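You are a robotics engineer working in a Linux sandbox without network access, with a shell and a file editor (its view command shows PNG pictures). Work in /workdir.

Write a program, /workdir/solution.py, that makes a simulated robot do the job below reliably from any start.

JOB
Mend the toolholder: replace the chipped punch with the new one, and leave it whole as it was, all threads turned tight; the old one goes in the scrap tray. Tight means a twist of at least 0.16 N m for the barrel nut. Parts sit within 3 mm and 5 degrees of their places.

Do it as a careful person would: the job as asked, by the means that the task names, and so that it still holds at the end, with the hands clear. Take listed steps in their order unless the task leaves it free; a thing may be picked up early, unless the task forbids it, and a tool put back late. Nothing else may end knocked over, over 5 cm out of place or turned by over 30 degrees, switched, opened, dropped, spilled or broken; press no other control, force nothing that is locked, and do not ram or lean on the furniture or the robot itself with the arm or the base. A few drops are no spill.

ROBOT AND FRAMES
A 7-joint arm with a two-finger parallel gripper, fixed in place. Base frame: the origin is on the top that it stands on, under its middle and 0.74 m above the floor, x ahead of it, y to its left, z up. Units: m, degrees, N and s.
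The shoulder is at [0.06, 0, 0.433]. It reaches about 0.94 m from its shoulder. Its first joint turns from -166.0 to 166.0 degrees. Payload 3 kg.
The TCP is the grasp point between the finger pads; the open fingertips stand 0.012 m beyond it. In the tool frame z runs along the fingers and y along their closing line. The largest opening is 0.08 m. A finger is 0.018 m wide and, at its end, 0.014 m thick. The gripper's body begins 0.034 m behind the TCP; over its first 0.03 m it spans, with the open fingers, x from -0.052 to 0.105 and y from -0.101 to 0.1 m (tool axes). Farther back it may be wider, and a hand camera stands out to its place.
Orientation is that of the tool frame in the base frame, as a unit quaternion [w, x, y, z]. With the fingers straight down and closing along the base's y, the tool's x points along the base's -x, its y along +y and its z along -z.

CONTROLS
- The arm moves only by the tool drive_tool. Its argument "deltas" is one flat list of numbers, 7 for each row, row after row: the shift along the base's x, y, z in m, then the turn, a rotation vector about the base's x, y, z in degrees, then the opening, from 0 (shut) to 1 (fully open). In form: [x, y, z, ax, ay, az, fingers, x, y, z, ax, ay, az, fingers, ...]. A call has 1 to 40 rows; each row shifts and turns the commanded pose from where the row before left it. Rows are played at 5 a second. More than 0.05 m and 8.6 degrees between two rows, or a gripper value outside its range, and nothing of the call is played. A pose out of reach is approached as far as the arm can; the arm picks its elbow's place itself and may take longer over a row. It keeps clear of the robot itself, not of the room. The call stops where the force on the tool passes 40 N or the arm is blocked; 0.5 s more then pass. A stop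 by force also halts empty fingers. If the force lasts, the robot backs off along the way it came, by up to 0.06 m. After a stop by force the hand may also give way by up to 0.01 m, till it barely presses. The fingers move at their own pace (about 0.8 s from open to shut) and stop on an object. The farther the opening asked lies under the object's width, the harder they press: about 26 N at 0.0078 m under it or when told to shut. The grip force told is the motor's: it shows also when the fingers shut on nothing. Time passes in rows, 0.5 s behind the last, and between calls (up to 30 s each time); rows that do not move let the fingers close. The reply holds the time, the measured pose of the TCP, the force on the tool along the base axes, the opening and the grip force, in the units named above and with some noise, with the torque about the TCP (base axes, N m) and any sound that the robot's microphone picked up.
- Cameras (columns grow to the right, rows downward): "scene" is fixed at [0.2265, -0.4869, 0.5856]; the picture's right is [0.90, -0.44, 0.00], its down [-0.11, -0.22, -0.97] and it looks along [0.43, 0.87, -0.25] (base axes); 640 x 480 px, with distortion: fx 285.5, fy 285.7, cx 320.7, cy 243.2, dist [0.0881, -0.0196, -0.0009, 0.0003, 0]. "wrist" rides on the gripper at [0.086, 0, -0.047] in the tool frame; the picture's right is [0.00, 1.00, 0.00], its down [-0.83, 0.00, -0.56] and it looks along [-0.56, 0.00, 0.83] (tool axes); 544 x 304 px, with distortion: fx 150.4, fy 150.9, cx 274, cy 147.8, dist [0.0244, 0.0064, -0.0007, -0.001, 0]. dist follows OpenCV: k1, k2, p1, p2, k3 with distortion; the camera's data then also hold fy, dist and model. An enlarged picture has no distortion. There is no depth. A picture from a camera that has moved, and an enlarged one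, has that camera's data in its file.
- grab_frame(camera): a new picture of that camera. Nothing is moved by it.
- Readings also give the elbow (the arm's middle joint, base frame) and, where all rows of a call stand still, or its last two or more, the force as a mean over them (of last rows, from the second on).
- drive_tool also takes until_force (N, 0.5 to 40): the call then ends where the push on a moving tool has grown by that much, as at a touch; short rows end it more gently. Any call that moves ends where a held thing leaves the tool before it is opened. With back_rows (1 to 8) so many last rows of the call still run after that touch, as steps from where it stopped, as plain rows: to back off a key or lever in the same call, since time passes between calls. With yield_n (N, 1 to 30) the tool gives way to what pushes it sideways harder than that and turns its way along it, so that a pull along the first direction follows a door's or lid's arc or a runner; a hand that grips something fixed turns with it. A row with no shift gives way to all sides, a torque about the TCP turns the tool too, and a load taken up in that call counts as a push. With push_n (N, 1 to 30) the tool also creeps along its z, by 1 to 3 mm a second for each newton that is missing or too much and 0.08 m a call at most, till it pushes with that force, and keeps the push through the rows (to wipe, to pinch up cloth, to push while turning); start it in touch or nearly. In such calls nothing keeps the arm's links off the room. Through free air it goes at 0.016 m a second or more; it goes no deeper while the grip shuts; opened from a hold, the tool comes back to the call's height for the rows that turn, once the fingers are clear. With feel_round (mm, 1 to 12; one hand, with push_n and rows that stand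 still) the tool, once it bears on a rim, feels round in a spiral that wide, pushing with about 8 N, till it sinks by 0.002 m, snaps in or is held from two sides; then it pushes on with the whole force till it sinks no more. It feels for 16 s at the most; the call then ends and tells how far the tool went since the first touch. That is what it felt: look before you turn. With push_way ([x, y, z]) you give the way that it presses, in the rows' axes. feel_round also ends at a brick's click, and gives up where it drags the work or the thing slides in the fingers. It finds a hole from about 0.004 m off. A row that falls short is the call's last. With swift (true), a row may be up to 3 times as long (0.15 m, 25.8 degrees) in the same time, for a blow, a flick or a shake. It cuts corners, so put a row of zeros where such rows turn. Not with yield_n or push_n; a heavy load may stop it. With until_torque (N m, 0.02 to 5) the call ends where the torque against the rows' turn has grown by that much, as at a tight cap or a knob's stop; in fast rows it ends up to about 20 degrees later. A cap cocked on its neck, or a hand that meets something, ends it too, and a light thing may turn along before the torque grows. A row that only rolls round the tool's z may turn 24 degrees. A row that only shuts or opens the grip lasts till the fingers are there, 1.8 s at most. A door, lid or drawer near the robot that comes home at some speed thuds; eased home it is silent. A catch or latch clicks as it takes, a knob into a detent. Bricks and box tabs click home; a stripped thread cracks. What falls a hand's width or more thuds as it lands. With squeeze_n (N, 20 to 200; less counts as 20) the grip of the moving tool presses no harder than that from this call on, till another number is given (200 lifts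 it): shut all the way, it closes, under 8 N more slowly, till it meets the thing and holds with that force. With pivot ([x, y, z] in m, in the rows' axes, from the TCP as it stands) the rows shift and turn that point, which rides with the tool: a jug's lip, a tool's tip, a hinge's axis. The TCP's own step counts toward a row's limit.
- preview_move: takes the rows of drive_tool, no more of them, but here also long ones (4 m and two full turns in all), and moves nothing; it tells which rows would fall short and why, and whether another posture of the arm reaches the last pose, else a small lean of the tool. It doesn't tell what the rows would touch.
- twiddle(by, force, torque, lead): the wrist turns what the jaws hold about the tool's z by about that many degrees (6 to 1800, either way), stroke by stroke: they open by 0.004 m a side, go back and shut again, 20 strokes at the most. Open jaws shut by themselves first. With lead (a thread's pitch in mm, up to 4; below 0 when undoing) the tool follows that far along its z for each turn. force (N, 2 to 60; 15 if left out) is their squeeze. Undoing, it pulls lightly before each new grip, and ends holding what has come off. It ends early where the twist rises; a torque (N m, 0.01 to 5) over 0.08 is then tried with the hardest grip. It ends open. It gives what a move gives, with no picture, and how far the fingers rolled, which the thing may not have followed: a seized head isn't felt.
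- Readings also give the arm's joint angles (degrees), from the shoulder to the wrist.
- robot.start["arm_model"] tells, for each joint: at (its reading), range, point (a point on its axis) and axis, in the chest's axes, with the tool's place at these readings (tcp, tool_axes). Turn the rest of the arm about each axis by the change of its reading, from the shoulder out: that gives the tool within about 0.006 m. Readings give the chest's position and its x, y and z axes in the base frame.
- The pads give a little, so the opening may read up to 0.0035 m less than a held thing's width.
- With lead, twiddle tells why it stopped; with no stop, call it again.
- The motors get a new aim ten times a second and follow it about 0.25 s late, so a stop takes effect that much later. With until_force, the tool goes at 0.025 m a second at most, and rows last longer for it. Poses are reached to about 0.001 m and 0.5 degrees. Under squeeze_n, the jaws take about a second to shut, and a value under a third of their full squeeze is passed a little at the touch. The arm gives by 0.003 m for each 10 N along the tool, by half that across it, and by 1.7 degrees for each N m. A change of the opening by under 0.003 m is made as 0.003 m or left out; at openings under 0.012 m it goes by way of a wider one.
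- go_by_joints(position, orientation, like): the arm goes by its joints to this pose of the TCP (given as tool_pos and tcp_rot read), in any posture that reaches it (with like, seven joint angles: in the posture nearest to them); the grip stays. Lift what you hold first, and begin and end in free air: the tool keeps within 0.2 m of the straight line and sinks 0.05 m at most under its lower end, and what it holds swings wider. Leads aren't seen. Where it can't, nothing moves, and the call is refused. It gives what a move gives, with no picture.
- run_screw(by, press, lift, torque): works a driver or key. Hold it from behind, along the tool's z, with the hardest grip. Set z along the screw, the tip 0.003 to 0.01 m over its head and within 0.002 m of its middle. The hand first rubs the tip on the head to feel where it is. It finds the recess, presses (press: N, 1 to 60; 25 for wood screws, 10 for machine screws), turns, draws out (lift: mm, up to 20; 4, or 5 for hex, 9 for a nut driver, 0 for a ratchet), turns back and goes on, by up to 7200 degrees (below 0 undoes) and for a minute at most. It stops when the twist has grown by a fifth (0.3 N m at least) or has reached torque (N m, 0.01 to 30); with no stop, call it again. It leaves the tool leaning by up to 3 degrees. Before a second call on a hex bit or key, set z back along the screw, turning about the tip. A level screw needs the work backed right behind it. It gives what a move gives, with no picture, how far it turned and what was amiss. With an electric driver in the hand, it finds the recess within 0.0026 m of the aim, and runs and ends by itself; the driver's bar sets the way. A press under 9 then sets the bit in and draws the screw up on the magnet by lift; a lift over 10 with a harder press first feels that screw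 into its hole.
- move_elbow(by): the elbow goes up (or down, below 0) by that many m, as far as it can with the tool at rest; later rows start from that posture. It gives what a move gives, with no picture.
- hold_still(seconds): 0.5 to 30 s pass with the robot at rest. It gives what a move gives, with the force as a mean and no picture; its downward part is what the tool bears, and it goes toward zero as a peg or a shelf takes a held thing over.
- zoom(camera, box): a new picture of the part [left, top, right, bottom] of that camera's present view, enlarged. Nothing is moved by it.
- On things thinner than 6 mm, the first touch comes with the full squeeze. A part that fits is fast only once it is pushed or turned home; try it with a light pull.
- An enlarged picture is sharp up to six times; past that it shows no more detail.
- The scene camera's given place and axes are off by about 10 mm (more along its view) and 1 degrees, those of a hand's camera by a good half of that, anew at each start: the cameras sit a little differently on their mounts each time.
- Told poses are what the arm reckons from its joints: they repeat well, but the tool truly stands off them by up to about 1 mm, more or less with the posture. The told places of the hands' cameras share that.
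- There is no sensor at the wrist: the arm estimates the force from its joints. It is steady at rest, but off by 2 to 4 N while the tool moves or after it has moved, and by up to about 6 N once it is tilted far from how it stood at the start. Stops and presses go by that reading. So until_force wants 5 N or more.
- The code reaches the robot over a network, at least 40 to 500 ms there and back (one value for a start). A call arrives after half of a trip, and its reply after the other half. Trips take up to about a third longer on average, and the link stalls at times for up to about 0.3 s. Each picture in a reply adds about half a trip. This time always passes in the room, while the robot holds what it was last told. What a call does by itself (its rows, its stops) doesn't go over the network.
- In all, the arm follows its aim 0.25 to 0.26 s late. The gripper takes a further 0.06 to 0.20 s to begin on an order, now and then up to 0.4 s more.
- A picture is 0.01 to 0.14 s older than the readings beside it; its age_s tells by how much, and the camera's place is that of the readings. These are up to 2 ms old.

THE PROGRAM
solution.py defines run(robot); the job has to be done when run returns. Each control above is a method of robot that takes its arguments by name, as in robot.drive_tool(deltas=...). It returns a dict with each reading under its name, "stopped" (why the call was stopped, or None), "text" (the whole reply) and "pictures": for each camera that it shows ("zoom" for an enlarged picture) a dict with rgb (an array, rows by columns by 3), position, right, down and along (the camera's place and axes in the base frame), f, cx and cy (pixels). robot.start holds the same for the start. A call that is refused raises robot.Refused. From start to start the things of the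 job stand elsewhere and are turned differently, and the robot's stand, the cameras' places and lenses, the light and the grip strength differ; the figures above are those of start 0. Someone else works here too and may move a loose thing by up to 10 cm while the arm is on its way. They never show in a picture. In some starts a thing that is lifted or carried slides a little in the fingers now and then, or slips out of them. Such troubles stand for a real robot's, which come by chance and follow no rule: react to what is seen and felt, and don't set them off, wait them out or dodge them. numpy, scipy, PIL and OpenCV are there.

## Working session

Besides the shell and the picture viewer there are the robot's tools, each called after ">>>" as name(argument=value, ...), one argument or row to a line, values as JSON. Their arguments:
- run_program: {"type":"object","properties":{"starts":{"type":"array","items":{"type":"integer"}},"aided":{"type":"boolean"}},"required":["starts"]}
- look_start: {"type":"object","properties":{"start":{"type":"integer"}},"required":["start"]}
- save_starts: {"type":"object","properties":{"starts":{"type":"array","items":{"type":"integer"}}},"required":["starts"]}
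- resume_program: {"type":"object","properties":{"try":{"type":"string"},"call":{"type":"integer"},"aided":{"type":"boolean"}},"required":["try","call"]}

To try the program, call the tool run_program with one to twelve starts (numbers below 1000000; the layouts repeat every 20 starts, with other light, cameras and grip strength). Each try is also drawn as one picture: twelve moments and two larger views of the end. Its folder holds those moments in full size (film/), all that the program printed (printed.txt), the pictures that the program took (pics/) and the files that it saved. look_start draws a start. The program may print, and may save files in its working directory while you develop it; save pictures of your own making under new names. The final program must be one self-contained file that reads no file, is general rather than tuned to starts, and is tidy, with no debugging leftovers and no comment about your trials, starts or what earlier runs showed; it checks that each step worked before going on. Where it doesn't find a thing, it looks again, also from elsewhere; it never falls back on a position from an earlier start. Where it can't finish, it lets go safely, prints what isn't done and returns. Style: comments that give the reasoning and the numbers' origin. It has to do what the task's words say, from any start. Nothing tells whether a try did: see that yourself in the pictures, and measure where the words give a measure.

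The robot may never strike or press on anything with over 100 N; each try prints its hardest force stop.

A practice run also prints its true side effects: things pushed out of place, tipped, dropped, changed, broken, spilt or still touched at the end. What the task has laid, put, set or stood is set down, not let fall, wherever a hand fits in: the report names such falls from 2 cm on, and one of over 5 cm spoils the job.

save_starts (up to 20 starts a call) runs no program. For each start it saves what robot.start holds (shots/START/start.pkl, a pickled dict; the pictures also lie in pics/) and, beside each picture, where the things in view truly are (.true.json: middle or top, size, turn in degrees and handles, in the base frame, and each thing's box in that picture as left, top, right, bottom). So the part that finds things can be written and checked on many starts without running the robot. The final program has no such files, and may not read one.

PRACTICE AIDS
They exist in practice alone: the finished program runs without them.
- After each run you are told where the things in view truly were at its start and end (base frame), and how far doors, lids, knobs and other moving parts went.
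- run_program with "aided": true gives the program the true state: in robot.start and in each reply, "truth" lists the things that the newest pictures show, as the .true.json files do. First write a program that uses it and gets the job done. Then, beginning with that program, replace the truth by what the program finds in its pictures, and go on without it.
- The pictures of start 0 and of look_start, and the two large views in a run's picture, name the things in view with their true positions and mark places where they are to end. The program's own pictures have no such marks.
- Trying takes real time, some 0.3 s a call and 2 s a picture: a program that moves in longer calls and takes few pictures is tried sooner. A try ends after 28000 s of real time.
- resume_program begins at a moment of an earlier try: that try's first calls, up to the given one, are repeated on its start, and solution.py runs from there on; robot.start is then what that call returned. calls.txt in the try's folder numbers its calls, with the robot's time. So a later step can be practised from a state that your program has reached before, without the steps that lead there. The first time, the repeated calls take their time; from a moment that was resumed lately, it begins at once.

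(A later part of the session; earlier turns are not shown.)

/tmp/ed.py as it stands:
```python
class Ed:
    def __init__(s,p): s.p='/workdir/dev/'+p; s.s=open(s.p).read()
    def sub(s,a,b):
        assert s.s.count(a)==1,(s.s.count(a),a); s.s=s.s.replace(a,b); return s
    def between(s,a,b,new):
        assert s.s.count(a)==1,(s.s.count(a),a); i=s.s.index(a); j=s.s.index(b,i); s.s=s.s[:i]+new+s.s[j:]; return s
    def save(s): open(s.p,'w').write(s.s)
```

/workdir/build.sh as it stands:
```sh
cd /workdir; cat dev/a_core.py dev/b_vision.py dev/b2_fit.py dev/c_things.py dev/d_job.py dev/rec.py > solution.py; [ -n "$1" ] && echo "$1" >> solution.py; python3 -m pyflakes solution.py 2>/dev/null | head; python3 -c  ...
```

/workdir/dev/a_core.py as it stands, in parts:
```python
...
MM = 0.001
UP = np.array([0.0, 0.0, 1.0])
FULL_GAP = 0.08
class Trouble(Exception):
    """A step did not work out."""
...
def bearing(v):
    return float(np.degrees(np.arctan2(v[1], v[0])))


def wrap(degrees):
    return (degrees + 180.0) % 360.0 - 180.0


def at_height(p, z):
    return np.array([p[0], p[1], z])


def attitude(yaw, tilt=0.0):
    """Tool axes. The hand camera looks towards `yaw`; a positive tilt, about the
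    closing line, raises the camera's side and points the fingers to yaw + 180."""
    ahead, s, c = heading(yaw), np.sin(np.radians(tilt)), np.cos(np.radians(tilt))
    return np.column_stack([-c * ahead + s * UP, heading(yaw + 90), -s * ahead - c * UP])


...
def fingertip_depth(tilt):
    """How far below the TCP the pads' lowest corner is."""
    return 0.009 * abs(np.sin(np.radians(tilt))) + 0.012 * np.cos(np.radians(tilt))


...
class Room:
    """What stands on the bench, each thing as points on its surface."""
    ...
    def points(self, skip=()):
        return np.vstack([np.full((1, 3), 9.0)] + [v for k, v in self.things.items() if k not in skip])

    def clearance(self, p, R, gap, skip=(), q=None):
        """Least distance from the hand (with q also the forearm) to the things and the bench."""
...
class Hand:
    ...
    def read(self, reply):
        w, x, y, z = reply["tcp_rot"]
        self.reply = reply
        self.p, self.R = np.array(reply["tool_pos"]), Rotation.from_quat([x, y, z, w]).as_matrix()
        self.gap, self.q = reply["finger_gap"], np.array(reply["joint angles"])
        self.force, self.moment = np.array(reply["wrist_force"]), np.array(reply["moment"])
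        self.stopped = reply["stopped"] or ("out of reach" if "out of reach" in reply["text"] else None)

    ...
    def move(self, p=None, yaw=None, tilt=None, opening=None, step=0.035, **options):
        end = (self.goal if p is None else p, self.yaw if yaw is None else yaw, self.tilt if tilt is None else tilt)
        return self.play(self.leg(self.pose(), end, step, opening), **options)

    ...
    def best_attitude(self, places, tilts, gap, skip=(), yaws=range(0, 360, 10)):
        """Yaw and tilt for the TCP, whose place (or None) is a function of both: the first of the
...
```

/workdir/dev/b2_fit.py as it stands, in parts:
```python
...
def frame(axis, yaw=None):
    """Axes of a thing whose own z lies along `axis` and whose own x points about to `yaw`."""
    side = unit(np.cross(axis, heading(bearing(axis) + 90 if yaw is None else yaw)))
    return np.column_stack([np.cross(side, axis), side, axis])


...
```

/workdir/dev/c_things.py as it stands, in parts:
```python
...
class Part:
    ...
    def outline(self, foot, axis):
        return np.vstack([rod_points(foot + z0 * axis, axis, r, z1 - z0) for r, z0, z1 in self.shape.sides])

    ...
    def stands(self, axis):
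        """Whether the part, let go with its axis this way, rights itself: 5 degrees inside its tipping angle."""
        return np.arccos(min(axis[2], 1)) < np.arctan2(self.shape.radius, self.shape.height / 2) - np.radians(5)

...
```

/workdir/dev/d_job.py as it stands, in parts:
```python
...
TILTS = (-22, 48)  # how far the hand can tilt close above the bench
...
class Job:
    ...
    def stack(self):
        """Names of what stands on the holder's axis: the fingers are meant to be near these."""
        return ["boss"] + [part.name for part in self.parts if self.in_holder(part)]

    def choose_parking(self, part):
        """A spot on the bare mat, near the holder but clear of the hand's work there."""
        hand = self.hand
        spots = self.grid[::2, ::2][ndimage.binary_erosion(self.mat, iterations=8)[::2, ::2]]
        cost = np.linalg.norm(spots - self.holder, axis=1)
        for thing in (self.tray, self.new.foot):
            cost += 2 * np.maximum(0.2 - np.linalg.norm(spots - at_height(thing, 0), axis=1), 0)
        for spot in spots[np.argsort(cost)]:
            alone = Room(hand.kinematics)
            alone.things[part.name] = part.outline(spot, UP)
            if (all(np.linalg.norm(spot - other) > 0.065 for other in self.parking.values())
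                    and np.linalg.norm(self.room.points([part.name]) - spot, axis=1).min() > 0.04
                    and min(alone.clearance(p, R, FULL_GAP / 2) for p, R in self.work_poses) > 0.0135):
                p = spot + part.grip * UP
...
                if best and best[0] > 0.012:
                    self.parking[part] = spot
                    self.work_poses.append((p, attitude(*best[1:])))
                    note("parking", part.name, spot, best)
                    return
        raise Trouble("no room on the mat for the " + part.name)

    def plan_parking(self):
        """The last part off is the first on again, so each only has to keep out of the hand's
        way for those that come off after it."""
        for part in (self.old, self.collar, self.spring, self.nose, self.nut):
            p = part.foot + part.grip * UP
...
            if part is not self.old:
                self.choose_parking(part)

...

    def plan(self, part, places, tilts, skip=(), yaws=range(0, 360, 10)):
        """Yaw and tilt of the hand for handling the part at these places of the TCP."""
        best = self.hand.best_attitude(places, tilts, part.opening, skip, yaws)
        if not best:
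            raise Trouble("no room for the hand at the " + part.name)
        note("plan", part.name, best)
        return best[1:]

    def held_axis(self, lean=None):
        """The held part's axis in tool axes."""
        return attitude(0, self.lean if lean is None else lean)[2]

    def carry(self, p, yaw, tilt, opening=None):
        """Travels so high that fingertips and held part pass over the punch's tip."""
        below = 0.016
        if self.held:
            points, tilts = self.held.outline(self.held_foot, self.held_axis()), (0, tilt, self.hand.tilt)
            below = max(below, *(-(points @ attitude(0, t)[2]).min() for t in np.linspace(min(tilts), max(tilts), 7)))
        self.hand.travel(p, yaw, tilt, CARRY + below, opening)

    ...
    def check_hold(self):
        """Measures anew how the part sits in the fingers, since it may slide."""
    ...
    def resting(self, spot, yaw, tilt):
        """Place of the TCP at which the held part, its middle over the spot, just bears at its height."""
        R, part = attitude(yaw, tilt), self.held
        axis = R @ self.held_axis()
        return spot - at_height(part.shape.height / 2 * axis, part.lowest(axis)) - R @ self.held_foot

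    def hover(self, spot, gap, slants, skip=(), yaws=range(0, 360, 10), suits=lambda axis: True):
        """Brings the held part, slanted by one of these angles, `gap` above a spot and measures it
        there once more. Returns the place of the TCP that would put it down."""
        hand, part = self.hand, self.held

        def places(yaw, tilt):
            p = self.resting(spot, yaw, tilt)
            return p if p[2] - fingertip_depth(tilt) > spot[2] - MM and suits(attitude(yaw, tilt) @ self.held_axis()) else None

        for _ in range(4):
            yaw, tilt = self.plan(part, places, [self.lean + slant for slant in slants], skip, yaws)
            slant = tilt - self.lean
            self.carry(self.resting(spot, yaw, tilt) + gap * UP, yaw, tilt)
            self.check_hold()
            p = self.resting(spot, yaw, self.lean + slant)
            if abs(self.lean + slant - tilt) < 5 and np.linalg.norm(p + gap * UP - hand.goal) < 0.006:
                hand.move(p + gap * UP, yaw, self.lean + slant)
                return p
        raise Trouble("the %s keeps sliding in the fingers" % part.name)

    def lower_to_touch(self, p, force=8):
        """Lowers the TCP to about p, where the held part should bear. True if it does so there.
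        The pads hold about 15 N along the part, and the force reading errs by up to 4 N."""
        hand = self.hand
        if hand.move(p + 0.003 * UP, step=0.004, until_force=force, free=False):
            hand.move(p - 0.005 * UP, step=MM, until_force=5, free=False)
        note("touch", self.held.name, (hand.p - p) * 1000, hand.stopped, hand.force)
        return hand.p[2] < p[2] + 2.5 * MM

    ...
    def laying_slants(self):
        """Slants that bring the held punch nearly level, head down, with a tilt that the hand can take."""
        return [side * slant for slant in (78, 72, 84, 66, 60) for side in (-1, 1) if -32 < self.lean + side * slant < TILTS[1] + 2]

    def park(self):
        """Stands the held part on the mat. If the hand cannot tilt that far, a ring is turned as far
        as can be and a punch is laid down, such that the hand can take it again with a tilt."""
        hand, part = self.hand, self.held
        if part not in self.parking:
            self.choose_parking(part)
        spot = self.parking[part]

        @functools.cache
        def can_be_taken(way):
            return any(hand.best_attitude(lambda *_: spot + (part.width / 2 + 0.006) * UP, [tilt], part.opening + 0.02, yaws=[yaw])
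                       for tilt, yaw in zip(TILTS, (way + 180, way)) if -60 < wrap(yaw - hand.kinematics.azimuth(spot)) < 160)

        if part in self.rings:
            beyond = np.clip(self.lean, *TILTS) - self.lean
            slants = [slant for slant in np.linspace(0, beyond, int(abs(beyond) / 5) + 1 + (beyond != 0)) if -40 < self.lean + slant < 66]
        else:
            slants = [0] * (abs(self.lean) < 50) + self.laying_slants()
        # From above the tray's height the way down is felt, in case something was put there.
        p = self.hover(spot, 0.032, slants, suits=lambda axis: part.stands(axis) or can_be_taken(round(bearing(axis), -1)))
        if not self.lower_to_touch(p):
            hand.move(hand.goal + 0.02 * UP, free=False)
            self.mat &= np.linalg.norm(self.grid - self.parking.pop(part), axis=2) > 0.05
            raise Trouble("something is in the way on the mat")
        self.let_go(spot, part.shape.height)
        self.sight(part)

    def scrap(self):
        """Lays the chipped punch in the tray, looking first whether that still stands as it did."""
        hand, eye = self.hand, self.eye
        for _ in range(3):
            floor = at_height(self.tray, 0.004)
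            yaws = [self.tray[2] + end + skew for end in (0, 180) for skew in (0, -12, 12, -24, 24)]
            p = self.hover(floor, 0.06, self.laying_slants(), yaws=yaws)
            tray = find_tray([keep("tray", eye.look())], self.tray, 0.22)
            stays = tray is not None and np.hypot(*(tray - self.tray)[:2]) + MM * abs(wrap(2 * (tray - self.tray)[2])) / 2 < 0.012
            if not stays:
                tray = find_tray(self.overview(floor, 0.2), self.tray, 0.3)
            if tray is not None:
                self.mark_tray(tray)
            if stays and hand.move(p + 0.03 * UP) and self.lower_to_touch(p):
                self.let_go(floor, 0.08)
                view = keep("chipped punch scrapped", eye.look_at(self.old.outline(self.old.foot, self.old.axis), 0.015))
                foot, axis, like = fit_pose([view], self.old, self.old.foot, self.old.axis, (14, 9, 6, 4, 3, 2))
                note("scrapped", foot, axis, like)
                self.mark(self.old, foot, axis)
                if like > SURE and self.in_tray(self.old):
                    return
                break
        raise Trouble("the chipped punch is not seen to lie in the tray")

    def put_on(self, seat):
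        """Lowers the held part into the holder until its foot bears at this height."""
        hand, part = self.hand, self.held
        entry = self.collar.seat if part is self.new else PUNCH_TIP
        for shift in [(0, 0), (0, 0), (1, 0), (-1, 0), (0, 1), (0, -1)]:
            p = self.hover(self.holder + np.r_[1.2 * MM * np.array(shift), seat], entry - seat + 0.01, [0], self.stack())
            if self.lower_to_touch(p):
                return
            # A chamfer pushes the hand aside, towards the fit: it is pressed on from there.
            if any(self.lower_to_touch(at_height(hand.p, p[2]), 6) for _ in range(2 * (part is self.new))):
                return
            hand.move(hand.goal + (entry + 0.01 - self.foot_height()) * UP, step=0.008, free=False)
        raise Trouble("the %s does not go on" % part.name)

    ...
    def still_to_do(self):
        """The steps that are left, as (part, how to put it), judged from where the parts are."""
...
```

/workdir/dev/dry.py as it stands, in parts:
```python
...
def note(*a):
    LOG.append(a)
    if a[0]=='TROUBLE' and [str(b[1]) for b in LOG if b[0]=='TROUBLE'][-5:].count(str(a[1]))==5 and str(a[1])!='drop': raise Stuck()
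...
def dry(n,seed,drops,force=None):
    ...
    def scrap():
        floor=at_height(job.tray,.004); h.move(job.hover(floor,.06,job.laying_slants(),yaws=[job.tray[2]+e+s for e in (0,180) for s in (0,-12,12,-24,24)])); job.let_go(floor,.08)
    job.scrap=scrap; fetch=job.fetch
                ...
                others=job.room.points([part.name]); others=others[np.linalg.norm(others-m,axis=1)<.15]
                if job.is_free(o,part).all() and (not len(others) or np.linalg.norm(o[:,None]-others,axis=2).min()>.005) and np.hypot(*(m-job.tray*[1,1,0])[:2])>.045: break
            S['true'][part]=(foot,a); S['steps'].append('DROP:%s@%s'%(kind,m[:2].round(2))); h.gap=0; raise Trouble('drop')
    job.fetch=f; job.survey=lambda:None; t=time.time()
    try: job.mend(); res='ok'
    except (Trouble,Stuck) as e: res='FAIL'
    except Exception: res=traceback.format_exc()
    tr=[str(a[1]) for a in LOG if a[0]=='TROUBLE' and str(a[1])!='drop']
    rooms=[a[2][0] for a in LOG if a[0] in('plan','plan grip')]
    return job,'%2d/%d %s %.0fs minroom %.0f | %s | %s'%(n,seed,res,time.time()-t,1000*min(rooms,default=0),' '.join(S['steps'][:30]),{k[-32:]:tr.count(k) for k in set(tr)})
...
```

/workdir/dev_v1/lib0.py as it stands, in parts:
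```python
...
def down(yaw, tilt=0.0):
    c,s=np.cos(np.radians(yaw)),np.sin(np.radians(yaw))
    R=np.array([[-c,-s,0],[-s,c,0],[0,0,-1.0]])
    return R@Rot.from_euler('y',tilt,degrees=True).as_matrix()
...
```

```bash
cd /workdir; cat > /tmp/e.py <<'E'
exec(open('/tmp/ed.py').read())
e=Ed('d_job.py')
e.between("    def choose_parking(self, part):","    def plan_parking",'''    def choose_parking(self, part, suits=lambda spot: True):
        """A spot on the bare mat, near the holder but clear of the hand's work there."""
        hand, tried = self.hand, []
        self.parking.pop(part, None)
        spots = self.grid[::2, ::2][ndimage.binary_erosion(self.mat, iterations=8)[::2, ::2]]
        cost = np.linalg.norm(spots - self.holder, axis=1)
        for thing in (self.tray, self.new.foot):
            cost += 2 * np.maximum(0.2 - np.linalg.norm(spots - at_height(thing, 0), axis=1), 0)
        for spot in spots[np.argsort(cost)]:
            alone = Room(hand.kinematics)
            alone.things[part.name] = part.outline(spot, UP)
            if (all(np.linalg.norm(spot - other) > 0.065 for other in self.parking.values())
                    and all(np.linalg.norm(spot - other) > 0.035 for other in tried)
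                    and np.linalg.norm(self.room.points([part.name]) - spot, axis=1).min() > 0.04
                    and min(alone.clearance(p, R, FULL_GAP / 2) for p, R in self.work_poses) > 0.0135):
                p = spot + part.grip * UP
                best = hand.best_attitude(lambda *_: p, part.tilts, part.opening, [part.name], range(0, 360, 20))
                if best and best[0] > 0.012:
                    if suits(spot):
                        self.parking[part] = spot
                        self.work_poses.append((p, attitude(*best[1:])))
                        note("parking", part.name, spot, best)
                        return
                    tried.append(spot)
        raise Trouble("no room on the mat for the " + part.name)

''')
e.sub('''            self.work_poses.append((p, attitude(*self.plan(part, lambda *_: p, part.tilts, self.stack()))))
''','''            best = self.hand.best_attitude(lambda *_: p, part.tilts, part.opening, self.stack())
            if not best:
                raise Trouble("no room for the hand at the " + part.name)
            self.work_poses.append((p, attitude(*best[1:])))
''')
e.between("    def plan(self, part","    def held_axis","")
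e.between("    def hover(self","    def lower_to_touch",'''    def placing(self, spot, slants, skip=(), yaws=range(0, 360, 10), suits=lambda axis: True):
        """The hand's best attitude for putting the held part on a spot, slanted by one of these angles."""
        def places(yaw, tilt):
            p = self.resting(spot, yaw, tilt)
            return p if p[2] - fingertip_depth(tilt) > spot[2] - MM and suits(attitude(yaw, tilt) @ self.held_axis()) else None

        return self.hand.best_attitude(places, [self.lean + slant for slant in slants], self.held.opening, skip, yaws)

    def hover(self, spot, gap, placing):
        """Brings the held part `gap` above a spot, in the attitude that `placing` gives for it, and
        measures it there once more. Returns the place of the TCP that would put it down."""
        hand, part = self.hand, self.held
        for _ in range(4):
            best = placing(spot)
            note("plan", part.name, best)
            if not best:
                raise Trouble("no room for the hand to put down the " + part.name)
            _, yaw, tilt = best
            slant = tilt - self.lean
            self.carry(self.resting(spot, yaw, tilt) + gap * UP, yaw, tilt)
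            self.check_hold()
            p = self.resting(spot, yaw, self.lean + slant)
            if abs(self.lean + slant - tilt) < 5 and np.linalg.norm(p + gap * UP - hand.goal) < 0.006:
                hand.move(p + gap * UP, yaw, self.lean + slant)
                return p
        raise Trouble("the %s keeps sliding in the fingers" % part.name)

''')
e.sub("for slant in (78, 72, 84, 66, 60) for","for slant in (78, 72, 84, 66, 60, 92) for")
e.between("    def park(self):","        if not self.lower_to_touch(p):\n            hand.move(hand.goal + 0.02",'''    def placing_on_mat(self, spot):
        """Upright if the hand can tilt that far. If not, a ring is turned as far as can be and a
        punch is laid down, such that the hand can take it again with a tilt that turns it further."""
        hand, part = self.hand, self.held

        @functools.cache
        def can_be_taken(way):
            plans = (hand.best_attitude(lambda *_: spot + max(part.width / 2, 0.015) * UP, [tilt], part.opening + 0.02, yaws=[yaw])
                     for tilt, yaw in zip(TILTS, (way + 180, way)))
            return any(best and best[0] > 0.006 for best in plans)

        if part in self.rings:
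            beyond = np.clip(self.lean, *TILTS) - self.lean
            slants = [slant for slant in np.linspace(0, beyond, int(np.ceil(abs(beyond) / 6)) + 1) if -40 < self.lean + slant < 66]
        else:
            slants = [0] * (abs(self.lean) < 50) + self.laying_slants()
        return self.placing(spot, slants, suits=lambda axis: part.stands(axis) or can_be_taken(round(bearing(axis), -1)))

    def park(self):
        """Puts the held part down on its spot on the mat."""
        hand, part = self.hand, self.held
        if part not in self.parking or not self.placing_on_mat(self.parking[part]):
            self.choose_parking(part, self.placing_on_mat)
        spot = self.parking[part]
        # From above the tray's height the way down is felt, in case something was put there.
        p = self.hover(spot, 0.032, self.placing_on_mat)
''')
e.sub("p = self.hover(floor, 0.06, self.laying_slants(), yaws=yaws)","p = self.hover(floor, 0.06, lambda spot: self.placing(spot, self.laying_slants(), yaws=yaws))")
e.sub('''            p = self.hover(self.holder + np.r_[1.2 * MM * np.array(shift), seat], entry - seat + 0.01, [0], self.stack())
''','''            spot = self.holder + np.r_[1.2 * MM * np.array(shift), seat]
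            p = self.hover(spot, entry - seat + 0.01, lambda spot: self.placing(spot, [0], self.stack()))
''')
e.save()
Ed('dry.py').sub("h.move(job.hover(floor,.06,job.laying_slants(),yaws=[job.tray[2]+e+s for e in (0,180) for s in (0,-12,12,-24,24)]))","h.move(job.hover(floor,.06,lambda spot:job.placing(spot,job.laying_slants(),yaws=[job.tray[2]+e+s for e in (0,180) for s in (0,-12,12,-24,24)])))").sub("if a[0] in('plan','plan grip')]","if a[0] in('plan','plan grip') and a[2]]").save()
E
python3 /tmp/e.py; sh build.sh; time python3 dev/dry.py 3 "[1,2]" "range(20)" 2>&1 | cut -c1-300 > /tmp/dry.txt; grep -c " ok " /tmp/dry.txt; grep -v " ok " /tmp/dry.txt; awk '{print $3}' /tmp/dry.txt | tr '\n' ' '
```

```text
Still running in the background as job /tmp/bash_jobs.1000/717926c94dab (pid 5729).
```

```bash
cat /tmp/bash_jobs.1000/717926c94dab/stdout /tmp/bash_jobs.1000/717926c94dab/stderr
```

```text
26
 2/1 FAIL 16s minroom 9 | nut nos spr col pun pun col DROP:inv@[0.28 0.46] col/-132 col/-42 col spr nos nut DROP:lie@[-0.08  0.52] nut/-42 DROP:lie@[-0.11  0.58] | {'m for the hand at the barrel nut': 5, 'ch collar has to be gripped anew': 2}
 3/1 FAIL 10s minroom 11 | nut DROP:up@[0.08 0.56] nut nos spr col pun pun col DROP:lie@[0.13 0.64] | {'for the hand at the punch collar': 5}
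 8/1 FAIL 151s minroom 15 | nut DROP:lie@[0.33 0.46] nut/-42 nos spr DROP:inv@[0.24 0.51] spr/-132 DROP:inv@[0.17 0.39] spr/-132 | {' the mat for the stripper spring': 5}
11/1 FAIL 15s minroom 2 | nut nos spr DROP:up@[0.29 0.55] spr col pun pun col DROP:lie@[0.03 0.39] col/-55 DROP:lie@[0.03 0.5 ] | {'for the hand at the punch collar': 5}
13/1 FAIL 17s minroom 11 | nut nos DROP:inv@[0.19 0.47] nos/-132 DROP:up@[0.1  0.37] nos spr col pun pun DROP:lie@[0.44 0.8 ] | {'om for the hand at the new punch': 5}
15/1 FAIL 113s minroom 10 | nut nos spr col DROP:inv@[0.03 0.5 ] col/158 | {' on the mat for the punch collar': 5}
17/1 FAIL 20s minroom -3 | nut nos spr col pun DROP:lie@[0.31 0.55] pun/-93 pun/-42 pun col DROP:inv@[0.03 0.55] col/-132 DROP:lie@[0.04 0.58] | {'for the hand at the punch collar': 5, 'nd to put down the chipped punch': 1}
19/1 FAIL 11s minroom -4 | nut DROP:lie@[0.24 0.54] nut/-90 nut/68 nos DROP:lie@[0.13 0.68] | {'or the hand at the stripper nose': 5}
 4/2 FAIL 31s minroom 7 | nut nos spr col pun pun DROP:lie@[0.48 0.74] | {'om for the hand at the new punch': 5}
11/2 FAIL 29s minroom -5 | nut nos spr col DROP:lie@[0.27 0.57] col/-70 pun pun DROP:lie@[0.34 0.73] pun/-73 DROP:lie@[0.47 0.89] | {'om for the hand at the new punch': 5}
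12/2 FAIL 18s minroom 1 | nut DROP:lie@[0.19 0.45] nut/-90 nut/-42 nos spr DROP:lie@[0.19 0.4 ] spr/-55 col DROP:up@[0.17 0.63] | {'for the hand at the punch collar': 5}
13/2 FAIL 16s minroom 14 | nut nos spr DROP:up@[0.18 0.54] spr DROP:inv@[0.08 0.54] spr/-132 col DROP:up@[0.39 0.51] | {'for the hand at the punch collar': 5}
18/2 FAIL 244s minroom 0 | nut nos DROP:lie@[0.08 0.58] nos/-105 spr col pun pun col DROP:inv@[0.07 0.57] col/158 | {' on the mat for the punch collar': 5, 'ch collar has to be gripped anew': 1}
19/2 FAIL 10s minroom 25 | nut DROP:lie@[0.11 0.53] | {'m for the hand at the barrel nut': 5}
14s 16s 16s 10s 23s 15s 12s 13s 151s 8s 8s 15s 17s 17s 8s 113s 12s 20s 9s 11s 16s 16s 11s 15s 31s 10s 22s 13s 16s 13s 15s 29s 18s 16s 7s 22s 7s 12s 244s 10s 
real	11m39.045s
user	19m17.564s
sys	0m3.632s
```

```bash
cd /workdir; cat > /tmp/d.py <<'E'
__name__='x'
exec(open('/workdir/dev/dry.py').read())
def f(a):
    job,r=dry(*a,3); part=job.still_to_do()[0][0]; o=part.outline(part.foot,part.axis)
    d={k:round(1000*np.linalg.norm(o[:,None]-v,axis=2).min()) for k,v in job.room.things.items() if k!=part.name}
    loc=(part.foot-at_height(job.leaflet,0))@frame(UP,job.leaflet[2])
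    h=job.hand; m=part.foot+part.shape.height/2*part.axis
    b=h.best_attitude(lambda y,t:at_height(m,max(m[2],fingertip_depth(t)+.0015)),[0,20,-12,35,48,-22],min(.08,np.hypot(2*part.shape.radius,part.shape.height)+.008),[part.name])
    return a,part.name,{k:v for k,v in d.items() if v<60},loc.round(3),'axis rel leaflet %.0f'%wrap(bearing(part.axis)-job.leaflet[2]),b and np.round(b,3), b and round(wrap(b[1]-bearing(part.axis)))
from multiprocessing import Pool
with Pool(2) as P:
    for r in P.imap(f,[(2,1),(3,1),(11,1),(13,1),(17,1),(19,1),(4,2),(12,2),(13,2),(19,2)]): print(*r)
E
python3 /tmp/d.py
```

```text
Traceback (most recent call last):
  File "/tmp/d.py", line 12, in <module>
    for r in P.imap(f,[(2,1),(3,1),(11,1),(13,1),(17,1),(19,1),(4,2),(12,2),(13,2),(19,2)]): print(*r)
             ~~~~~~^^^^^^^^^^^^^^^^^^^^^^^^^^^^^^^^^^^^^^^^^^^^^^^^^^^^^^^^^^^^^^^^^^^^^^^^
_pickle.PicklingError: Can't pickle <function f at 0x7fac7aa93740>: import of module 'x' failed
```

```bash
cd /workdir && ls -la . dev && cat build.sh && wc -l dev/*.py solution.py
```

```text
.:
total 136
drwxr-xr-x  8 agent agent  4096 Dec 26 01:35 .
drwxr-xr-x 22 root  root   4096 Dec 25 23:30 ..
-rw-r--r--  1 agent agent   271 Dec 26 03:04 build.sh
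drwxr-xr-x  2 agent agent  4096 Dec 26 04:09 dev
drwxr-xr-x  2 agent agent  4096 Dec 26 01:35 dev_v1
-rw-r--r--  1 agent agent   632 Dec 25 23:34 mont.py
drwxr-xr-x  2 agent agent  4096 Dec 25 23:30 pics
drwxr-xr-x 82 agent agent  4096 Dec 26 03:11 runs
drwxr-xr-x 22 agent agent  4096 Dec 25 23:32 shots
-rw-r--r--  1 agent agent 89749 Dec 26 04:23 solution.py
drwxr-xr-x  3 agent agent  4096 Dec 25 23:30 start0

dev:
total 180
drwxr-xr-x 2 agent agent  4096 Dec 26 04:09 .
drwxr-xr-x 8 agent agent  4096 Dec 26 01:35 ..
-rw-r--r-- 1 agent agent 17334 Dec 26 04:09 a_core.py
-rw-r--r-- 1 agent agent  8481 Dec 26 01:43 b2_fit.py
-rw-r--r-- 1 agent agent  8881 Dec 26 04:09 b_vision.py
-rw-r--r-- 1 agent agent 12691 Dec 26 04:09 c_things.py
-rw-r--r-- 1 agent agent 38559 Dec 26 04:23 d_job.py
-rw-r--r-- 1 agent agent  3804 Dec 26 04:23 dry.py
-rw-r--r-- 1 agent agent   718 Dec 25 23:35 e1.py
-rw-r--r-- 1 agent agent   897 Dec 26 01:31 e10.py
-rw-r--r-- 1 agent agent   843 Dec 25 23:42 e2.py
-rw-r--r-- 1 agent agent  1850 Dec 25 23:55 e3.py
-rw-r--r-- 1 agent agent  4674 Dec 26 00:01 e4.py
-rw-r--r-- 1 agent agent  1193 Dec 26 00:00 e5.py
-rw-r--r-- 1 agent agent  5680 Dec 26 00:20 e6.py
-rw-r--r-- 1 agent agent  1132 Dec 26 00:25 e7.py
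-rw-r--r-- 1 agent agent   788 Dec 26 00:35 e8.py
-rw-r--r-- 1 agent agent  1453 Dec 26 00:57 e9.py
-rw-r--r-- 1 agent agent  1403 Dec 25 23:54 kin.py
-rw-r--r-- 1 agent agent  2562 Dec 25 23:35 lib0.py
-rw-r--r-- 1 agent agent  2506 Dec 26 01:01 off.py
-rw-r--r-- 1 agent agent  1663 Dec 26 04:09 offjob.py
-rw-r--r-- 1 agent agent  3803 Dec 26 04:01 rec.py
cd /workdir; cat dev/a_core.py dev/b_vision.py dev/b2_fit.py dev/c_things.py dev/d_job.py dev/rec.py > solution.py; [ -n "$1" ] && echo "$1" >> solution.py; python3 -m pyflakes solution.py 2>/dev/null | head; python3 -c "import ast;ast.parse(open('solution.py').read())"
   343 dev/a_core.py
   145 dev/b2_fit.py
   191 dev/b_vision.py
   220 dev/c_things.py
   680 dev/d_job.py
    56 dev/dry.py
    16 dev/e1.py
    13 dev/e10.py
    21 dev/e2.py
    32 dev/e3.py
    65 dev/e4.py
    21 dev/e5.py
    71 dev/e6.py
    20 dev/e7.py
    14 dev/e8.py
    21 dev/e9.py
    29 dev/kin.py
    47 dev/lib0.py
    39 dev/off.py
    23 dev/offjob.py
    67 dev/rec.py
  1646 solution.py
  3780 total
```

```bash
cd /workdir && cat dev/a_core.py
```

```text
import contextlib
import functools
import itertools

import cv2
import numpy as np
from scipy import ndimage, optimize
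from scipy.spatial.transform import Rotation

MM = 0.001
UP = np.array([0.0, 0.0, 1.0])
FULL_GAP = 0.08


class Trouble(Exception):
    """A step did not work out."""


def unit(v):
    return v / np.linalg.norm(v, axis=-1, keepdims=True)


def heading(degrees):
    return np.array([np.cos(np.radians(degrees)), np.sin(np.radians(degrees)), 0.0])


def bearing(v):
    return float(np.degrees(np.arctan2(v[1], v[0])))


def wrap(degrees):
    return (degrees + 180.0) % 360.0 - 180.0


def at_height(p, z):
    return np.array([p[0], p[1], z])


def attitude(yaw, tilt=0.0):
    """Tool axes. The hand camera looks towards `yaw`; a positive tilt, about the
    closing line, raises the camera's side and points the fingers to yaw + 180."""
    ahead, s, c = heading(yaw), np.sin(np.radians(tilt)), np.cos(np.radians(tilt))
    return np.column_stack([-c * ahead + s * UP, heading(yaw + 90), -s * ahead - c * UP])


def lean_of(axis, yaw, tilt):
    """The tilt at which a part, gripped with its axis pointing this way, is upright."""
    x, _, z = axis @ attitude(yaw, tilt)
    return float(np.degrees(np.arctan2(x, -z)))


# ---------------------------------------------------------------- kinematics and room

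class Kinematics:
    """The arm as robot.start["arm_model"] describes it."""

    def __init__(self, start):
        model, chest = start["arm_model"], np.array(start["chest position"])
        self.at = np.array(model["at"])
        self.low, self.high = np.array(model["range"]).T
        # Only easy postures are planned: the elbow not far to a side, the wrist not flipped.
        self.low[2], self.high[2], self.low[5] = -50.0, 50.0, 5.0
        self.points = np.array(model["point"]) + chest
        self.axes = unit(np.array(model["axis"]))
        self.tcp = np.array(model["tcp"]) + chest
        self.tool = np.array(model["tool_axes"]).T
        self.shoulder = self.points[1]

    def forward(self, q):
        turns = Rotation.from_rotvec(self.axes * np.radians(q - self.at)[:, None]).as_matrix()
        R, t, points, axes = np.eye(3), np.zeros(3), [], []
        for turn, point, axis in zip(turns, self.points, self.axes):
            points.append(R @ point + t)
            axes.append(R @ axis)
            t, R = t + R @ (point - turn @ point), R @ turn
        return R @ self.tcp + t, R @ self.tool, np.array(points), np.array(axes)

    def solve(self, p, R, q, rounds=25):
        """Joint angles near q for a pose, and how many degrees they keep from the
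        limits (negative if the pose is out of reach)."""
        middle, half = (self.high + self.low) / 2, (self.high - self.low) / 2
        for k in range(rounds):
            p1, R1, points, axes = self.forward(q)
            miss = np.r_[p - p1, 0.3 * Rotation.from_matrix(R @ R1.T).as_rotvec()]
            if k and np.linalg.norm(miss) < 0.5 * MM:
                return q, float(np.min(half - np.abs(q - middle)))
            J = np.r_[np.cross(axes, p1 - points).T, 0.3 * axes.T]
            inverse = J.T @ np.linalg.inv(J @ J.T + 1e-4 * np.eye(6))
            away = -((q - middle) / half) ** 7 * (k < rounds - 6)
            step = inverse @ miss + (np.eye(7) - inverse @ J) @ away
            q = np.clip(q + np.degrees(step * min(1.0, 0.4 / np.abs(step).max())), self.low, self.high)
        return q, -1.0

    def azimuth(self, p):
        return bearing(p - self.shoulder)

    def posture(self, p, yaw, tilt):
        """The usual elbow-up posture for a pose, reached from the hand pointing down nearby."""
        az = self.azimuth(p)
        q = np.array([az, 40.0, 0.0, 110.0, 0.0, 35.0, 0.0])
        near = at_height(self.shoulder + 0.6 * heading(az), p[2])
        for turned, tilted, out in ((0.5, 0, 0), (1, 0, 0), (1, 0.5, 0), (1, 1, 0.5), (1, 1, 1)):
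            q, margin = self.solve(near + out * (p - near), attitude(az + turned * (yaw - az), tilted * tilt), q)
        return q, margin


def hand_boxes(gap):
    """The hand as boxes (middle, half size) in tool axes: the stated measures, with the
    body split into palm, side box and camera as the scene camera shows them."""
    g = gap / 2
    spans = [(-0.009, 0.009, g, g + 0.014, -0.006, 0.012), (-0.009, 0.009, -g - 0.014, -g, -0.006, 0.012),
             (-0.011, 0.011, g + 0.008, g + 0.027, -0.034, -0.006), (-0.011, 0.011, -g - 0.027, -g - 0.008, -0.034, -0.006),
             (-0.020, 0.020, -0.102, 0.102, -0.055, -0.034), (-0.030, 0.030, -0.104, 0.104, -0.145, -0.055),
             (-0.056, -0.028, -0.025, 0.025, -0.090, -0.046), (0.070, 0.096, -0.016, 0.016, -0.072, -0.034),
             (0.090, 0.106, -0.016, 0.016, -0.072, -0.044), (0.025, 0.080, -0.008, 0.008, -0.105, -0.060),
             (-0.048, 0.048, -0.048, 0.048, -0.310, -0.105)]
    spans = np.array(spans).reshape(-1, 3, 2)
    return spans.mean(2), (spans[:, :, 1] - spans[:, :, 0]) / 2


CORNERS = np.array([[x, y, z] for x in (-1, 1) for y in (-1, 1) for z in (-1, 1)], float)


def fingertip_depth(tilt):
    """How far below the TCP the pads' lowest corner is."""
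    return 0.009 * abs(np.sin(np.radians(tilt))) + 0.012 * np.cos(np.radians(tilt))


def box_points(place, length, width, heights, hollow=False):
    """Points 8 mm apart on level rectangles at (x, y, yaw), or only on their outlines."""
    along, across = np.meshgrid(*(np.linspace(-size / 2, size / 2, int(size / 0.008) + 2) for size in (length, width)))
    keep = (np.abs(along) == length / 2) | (np.abs(across) == width / 2) | (not hollow)
    level = at_height(place, 0) + np.outer(along[keep], heading(place[2])) + np.outer(across[keep], heading(place[2] + 90))
    return np.vstack([level + z * UP for z in heights])


def rod_points(foot, axis, radius, length):
    side = unit(np.cross(axis, [0.6, 0.8, 0.01]))
    other = np.cross(axis, side)
    return np.array([foot + h * axis + radius * (np.cos(a) * side + np.sin(a) * other)
                     for h in np.linspace(0, length, int(length / 0.01) + 2) for a in np.arange(12) * np.pi / 6])


class Room:
    """What stands on the bench, each thing as points on its surface."""

    def __init__(self, kinematics):
        self.kinematics = kinematics
        self.things = {}

    def points(self, skip=()):
        return np.vstack([np.full((1, 3), 9.0)] + [v for k, v in self.things.items() if k not in skip])

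    def clearance(self, p, R, gap, skip=(), q=None):
        """Least distance from the hand (with q also the forearm) to the things and the bench."""
        middles, halves = hand_boxes(gap)
        points = self.points(skip)
        local = (points[np.linalg.norm(points - p, axis=1) < 0.4] - p) @ R
        least = 0.1
        if len(local):
            outside = np.abs(local[:, None] - middles) - halves
            least = min(least, np.min(np.linalg.norm(np.maximum(outside, 0), axis=2) + np.minimum(outside.max(2), 0)))
        # The bench's height is known better than the things' places: its room counts threefold.
        least = min(least, 3 * (np.min(((middles[:, None] + halves[:, None] * CORNERS) @ R[2])[2:]) + p[2]))
        if q is not None:
            joints = self.kinematics.forward(q)[2]
            for share in np.linspace(0, 1, 5):
                link = joints[3] + share * (joints[4] - joints[3])
                least = min(least, np.linalg.norm(points - link, axis=1).min() - 0.08, link[2] - 0.08)
        return float(least)


# ---------------------------------------------------------------- moving

class Hand:
    """Moves the tool. Rows add to the commanded pose, which is not told, so it is reckoned
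    here (aim) beside the pose that is wanted (goal, yaw, tilt)."""

    def __init__(self, robot):
        self.robot = robot
        self.kinematics = Kinematics(robot.start)
        self.room = Room(self.kinematics)
        self.read(robot.start)
        self.opening = min(self.gap, FULL_GAP)
        self.failures = []  # places and yaws that the hand did not get to
        self.yaw = self.kinematics.azimuth(self.p) - self.q[6]
        self.stay()

    def read(self, reply):
        w, x, y, z = reply["tcp_rot"]
        self.reply = reply
        self.p, self.R = np.array(reply["tool_pos"]), Rotation.from_quat([x, y, z, w]).as_matrix()
        self.gap, self.q = reply["finger_gap"], np.array(reply["joint angles"])
        self.force, self.moment = np.array(reply["wrist_force"]), np.array(reply["moment"])
        self.stopped = reply["stopped"] or ("out of reach" if "out of reach" in reply["text"] else None)

    def stay(self, near_yaw=None):
        """Takes the measured pose for both the commanded and the wanted one."""
        near_yaw = self.yaw if near_yaw is None else near_yaw
        self.yaw = near_yaw + wrap(bearing(self.R[:, 1]) - 90 - near_yaw)
        self.tilt = float(np.degrees(np.arctan2(self.R[2, 0], -self.R[2, 2])))
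        self.goal, self.aim, self.aim_R = self.p.copy(), self.p.copy(), self.R.copy()

    def rows(self, poses):
        rows, p, R = [], self.aim, self.aim_R
        for p1, yaw, tilt, opening in poses:
            R1 = attitude(yaw, tilt)
            rows += [*(p1 - p), *Rotation.from_matrix(R1 @ R.T).as_rotvec(degrees=True), opening / FULL_GAP]
            p, R = p1, R1
        return [float(v) for v in rows]

    def play(self, poses, free=True, **options):
        """Runs through poses (place, yaw, tilt, opening), one a row. False if it was stopped.
        In free air the next call makes up for what this one missed; in touch it must not."""
        for first in range(0, len(poses), 40):
            batch = poses[first:first + 40]
            self.read(self.robot.drive_tool(deltas=self.rows(batch), **options))
            p, yaw, tilt, self.opening = batch[-1]
            if self.stopped:
                self.stay(min(batch, key=lambda row: np.linalg.norm(row[0] - self.p)
                              + np.linalg.norm(attitude(*row[1:3]) - self.R))[1])
                if "left the tool" in self.stopped:
                    raise Trouble("a part slipped out of the fingers")
                return False
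            self.goal, self.yaw, self.tilt, R, gain = p, yaw, tilt, attitude(yaw, tilt), 0.8 * free
            self.aim = p + gain * (self.p - p)
            self.aim_R = Rotation.from_rotvec(gain * Rotation.from_matrix(self.R @ R.T).as_rotvec()).as_matrix() @ R
        return True

    def leg(self, start, end, step=0.035, opening=None):
        """Rows for a straight leg between (place, yaw, tilt) poses, easing in and out."""
        a, b = np.r_[start[0], start[1:]], np.r_[end[0], end[1:]]
        need = max(np.linalg.norm((b - a)[:3]) / step, np.hypot(*(b - a)[3:]) / 7.5)
        speeds = np.ones(int(np.ceil(need))) if need <= 2 else np.r_[0.35, 0.7, np.ones(int(np.ceil(need - 2))), 0.7, 0.35]
        shares = np.cumsum(speeds) / speeds.sum() if len(speeds) else [1.0]
        opening = self.opening if opening is None else opening
        return [(v[:3], v[3], v[4], opening) for v in (a + s * (b - a) for s in shares)]

    def pose(self):
        return self.goal, self.yaw, self.tilt

    def move(self, p=None, yaw=None, tilt=None, opening=None, step=0.035, **options):
        end = (self.goal if p is None else p, self.yaw if yaw is None else yaw, self.tilt if tilt is None else tilt)
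        return self.play(self.leg(self.pose(), end, step, opening), **options)

    def fingers(self, opening, **options):
        return self.play([(*self.pose(), opening)], **options)

    def route_clearance(self, stops, gap):
        q, least = self.q, 0.1
        for start, end in zip(stops, stops[1:]):
            for p, yaw, tilt, _ in self.leg(start, end)[::2] + [(*end, 0)]:
                R = attitude(yaw, tilt)
                q = self.kinematics.solve(p, R, q, 10)[0]
                least = min(least, self.room.clearance(p, R, gap, q=q))
        return least

    def routes(self, start, end, gap):
        """Ways between two poses that keep clear of things, the plain and roomy ones first:
        turning on the way, or at some place, or with the hand pointing down meanwhile."""
        middle = (start[0] + end[0]) / 2
        inward = -0.1 * heading(self.kinematics.azimuth(middle)) + 0.05 * UP
        ways, narrow = [[]], []
        for via in (middle, start[0], end[0], middle + inward, at_height(middle + inward, 0.34)):
            ways.append([(via, *start[1:]), (via, *end[1:])])
            ways.append([(via, start[1], 0.0), (via, end[1], 0.0)])
        for way in ways:
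            stops = [start, *way, end]
            room = self.route_clearance(stops, gap)
            if room > 0.02:
                yield stops
            elif room > 0.003:
                narrow.append((room, stops))
        yield from (stops for _, stops in sorted(narrow, key=lambda way: -way[0]))

    def travel(self, p, yaw, tilt, height, opening=None):
        """Straight up to the height, across, and straight down to the pose, by a way that the
        arm's own preview finds in reach."""
        height = max(height, p[2])
        for again in (False, True):
            if again or abs(self.q[2]) > 70 or self.q[5] < 0:
                self.unwind()
            start, end = (at_height(self.goal, max(height, self.goal[2])), self.yaw, self.tilt), (at_height(p, height), yaw, tilt)
            for route in self.routes(start, end, self.gap if opening is None else opening):
                stops, poses = [self.pose(), *route, (p, yaw, tilt)], []
                for k, (a, b) in enumerate(zip(stops, stops[1:])):
                    if np.linalg.norm(a[0] - b[0]) > 1e-5 or a[1:] != b[1:]:
                        poses += self.leg(a, b, opening=opening if k else None)
                # A last row at rest lets the arm settle for the picture that follows.
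                poses.append((p, yaw, tilt, self.opening if opening is None else opening))
                sample = poses[::-(len(poses) // 40 + 1)][::-1]
                if "fall short" not in self.robot.preview_move(deltas=self.rows(sample))["text"]:
                    if self.play(poses):
                        return
                    raise Trouble("the arm was stopped on its way (%s)" % self.stopped)
                note("preview refuses", len(route), self.q, p, yaw, tilt)
        self.failures.append((p, yaw))
        raise Trouble("no free way for the hand")

    def unwind(self):
        """Goes by the joints to an easy posture, high above everything on the bench. Stages of
        45 degrees at most are taken even where the wrist has to flip back."""
        note("UNWIND", self.q)
        self.move(at_height(self.goal, max(self.goal[2], 0.38)))
        az = self.kinematics.azimuth(self.p)
        easy = self.kinematics.posture(at_height(self.kinematics.shoulder + 0.5 * heading(az), 0.42), az + 45, 0)[0]
        for q in np.linspace(self.q, easy, int(np.abs(easy - self.q).max() / 45) + 2)[1:]:
            p, R = self.kinematics.forward(q)[:2]
            x, y, z, w = Rotation.from_matrix(R).as_quat().tolist()
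            self.read(self.robot.go_by_joints(position=p.tolist(), orientation=[w, x, y, z], like=q.tolist()))
            self.stay(az + 45)

    def best_attitude(self, places, tilts, gap, skip=(), yaws=range(0, 360, 10)):
        """Yaw and tilt for the TCP, whose place (or None) is a function of both: the first of the
        tilts that leaves 12 mm of room within easy reach, else the roomiest. Returns (room, yaw,
        tilt), or None. Poor reach and earlier failures are taken off the room."""
        best = None
        for rank, tilt in enumerate(tilts):
            options = []
            for turn in yaws:
                p, R = places(turn, tilt), attitude(turn, tilt)
                # The leaflet leans, so the way down may be narrower than its end.
                room = 0.0 if p is None else min(self.room.clearance(at_height(p, z), R, gap, skip)
                                                 for z in np.arange(p[2], max(p[2], 0.15) + 0.02, 0.04))
                if room > 0.002:
                    # The last joint spans -119 to 209 degrees from the arm's azimuth; a tilt eases it.
                    az = self.kinematics.azimuth(p)
                    yaw = float(az + 5 + wrap(turn - az - 5))
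                    failed = sum(abs(yaw - other) < 25 and np.hypot(*(p - q)[:2]) < 0.012 for q, other in self.failures)
                    if yaw > az - 95 - 1.1 * max(tilt, 0):
                        options.append((min(room, 0.025), 0.015 * failed + 0.0005 * rank + 1e-5 * abs(yaw - self.yaw), yaw, p))
            for room, loss, yaw, p in sorted(options, key=lambda option: option[1] - option[0]):
                if best and room - loss <= best[0]:
                    break
                q, margin = self.kinematics.posture(p, yaw, tilt)
                room = min(room, self.room.clearance(p, attitude(yaw, tilt), gap, skip, q))
                # Each degree less than 20 from a joint's limit weighs like a millimetre less room.
                loss += MM * max(20 - margin, 0)
                if margin > 3 and room > 0.002 and (not best or room - loss > best[0]):
                    best = (room - loss, yaw, tilt)
            if best and best[0] + 0.0005 * rank > 0.012:
                break
        return best
```

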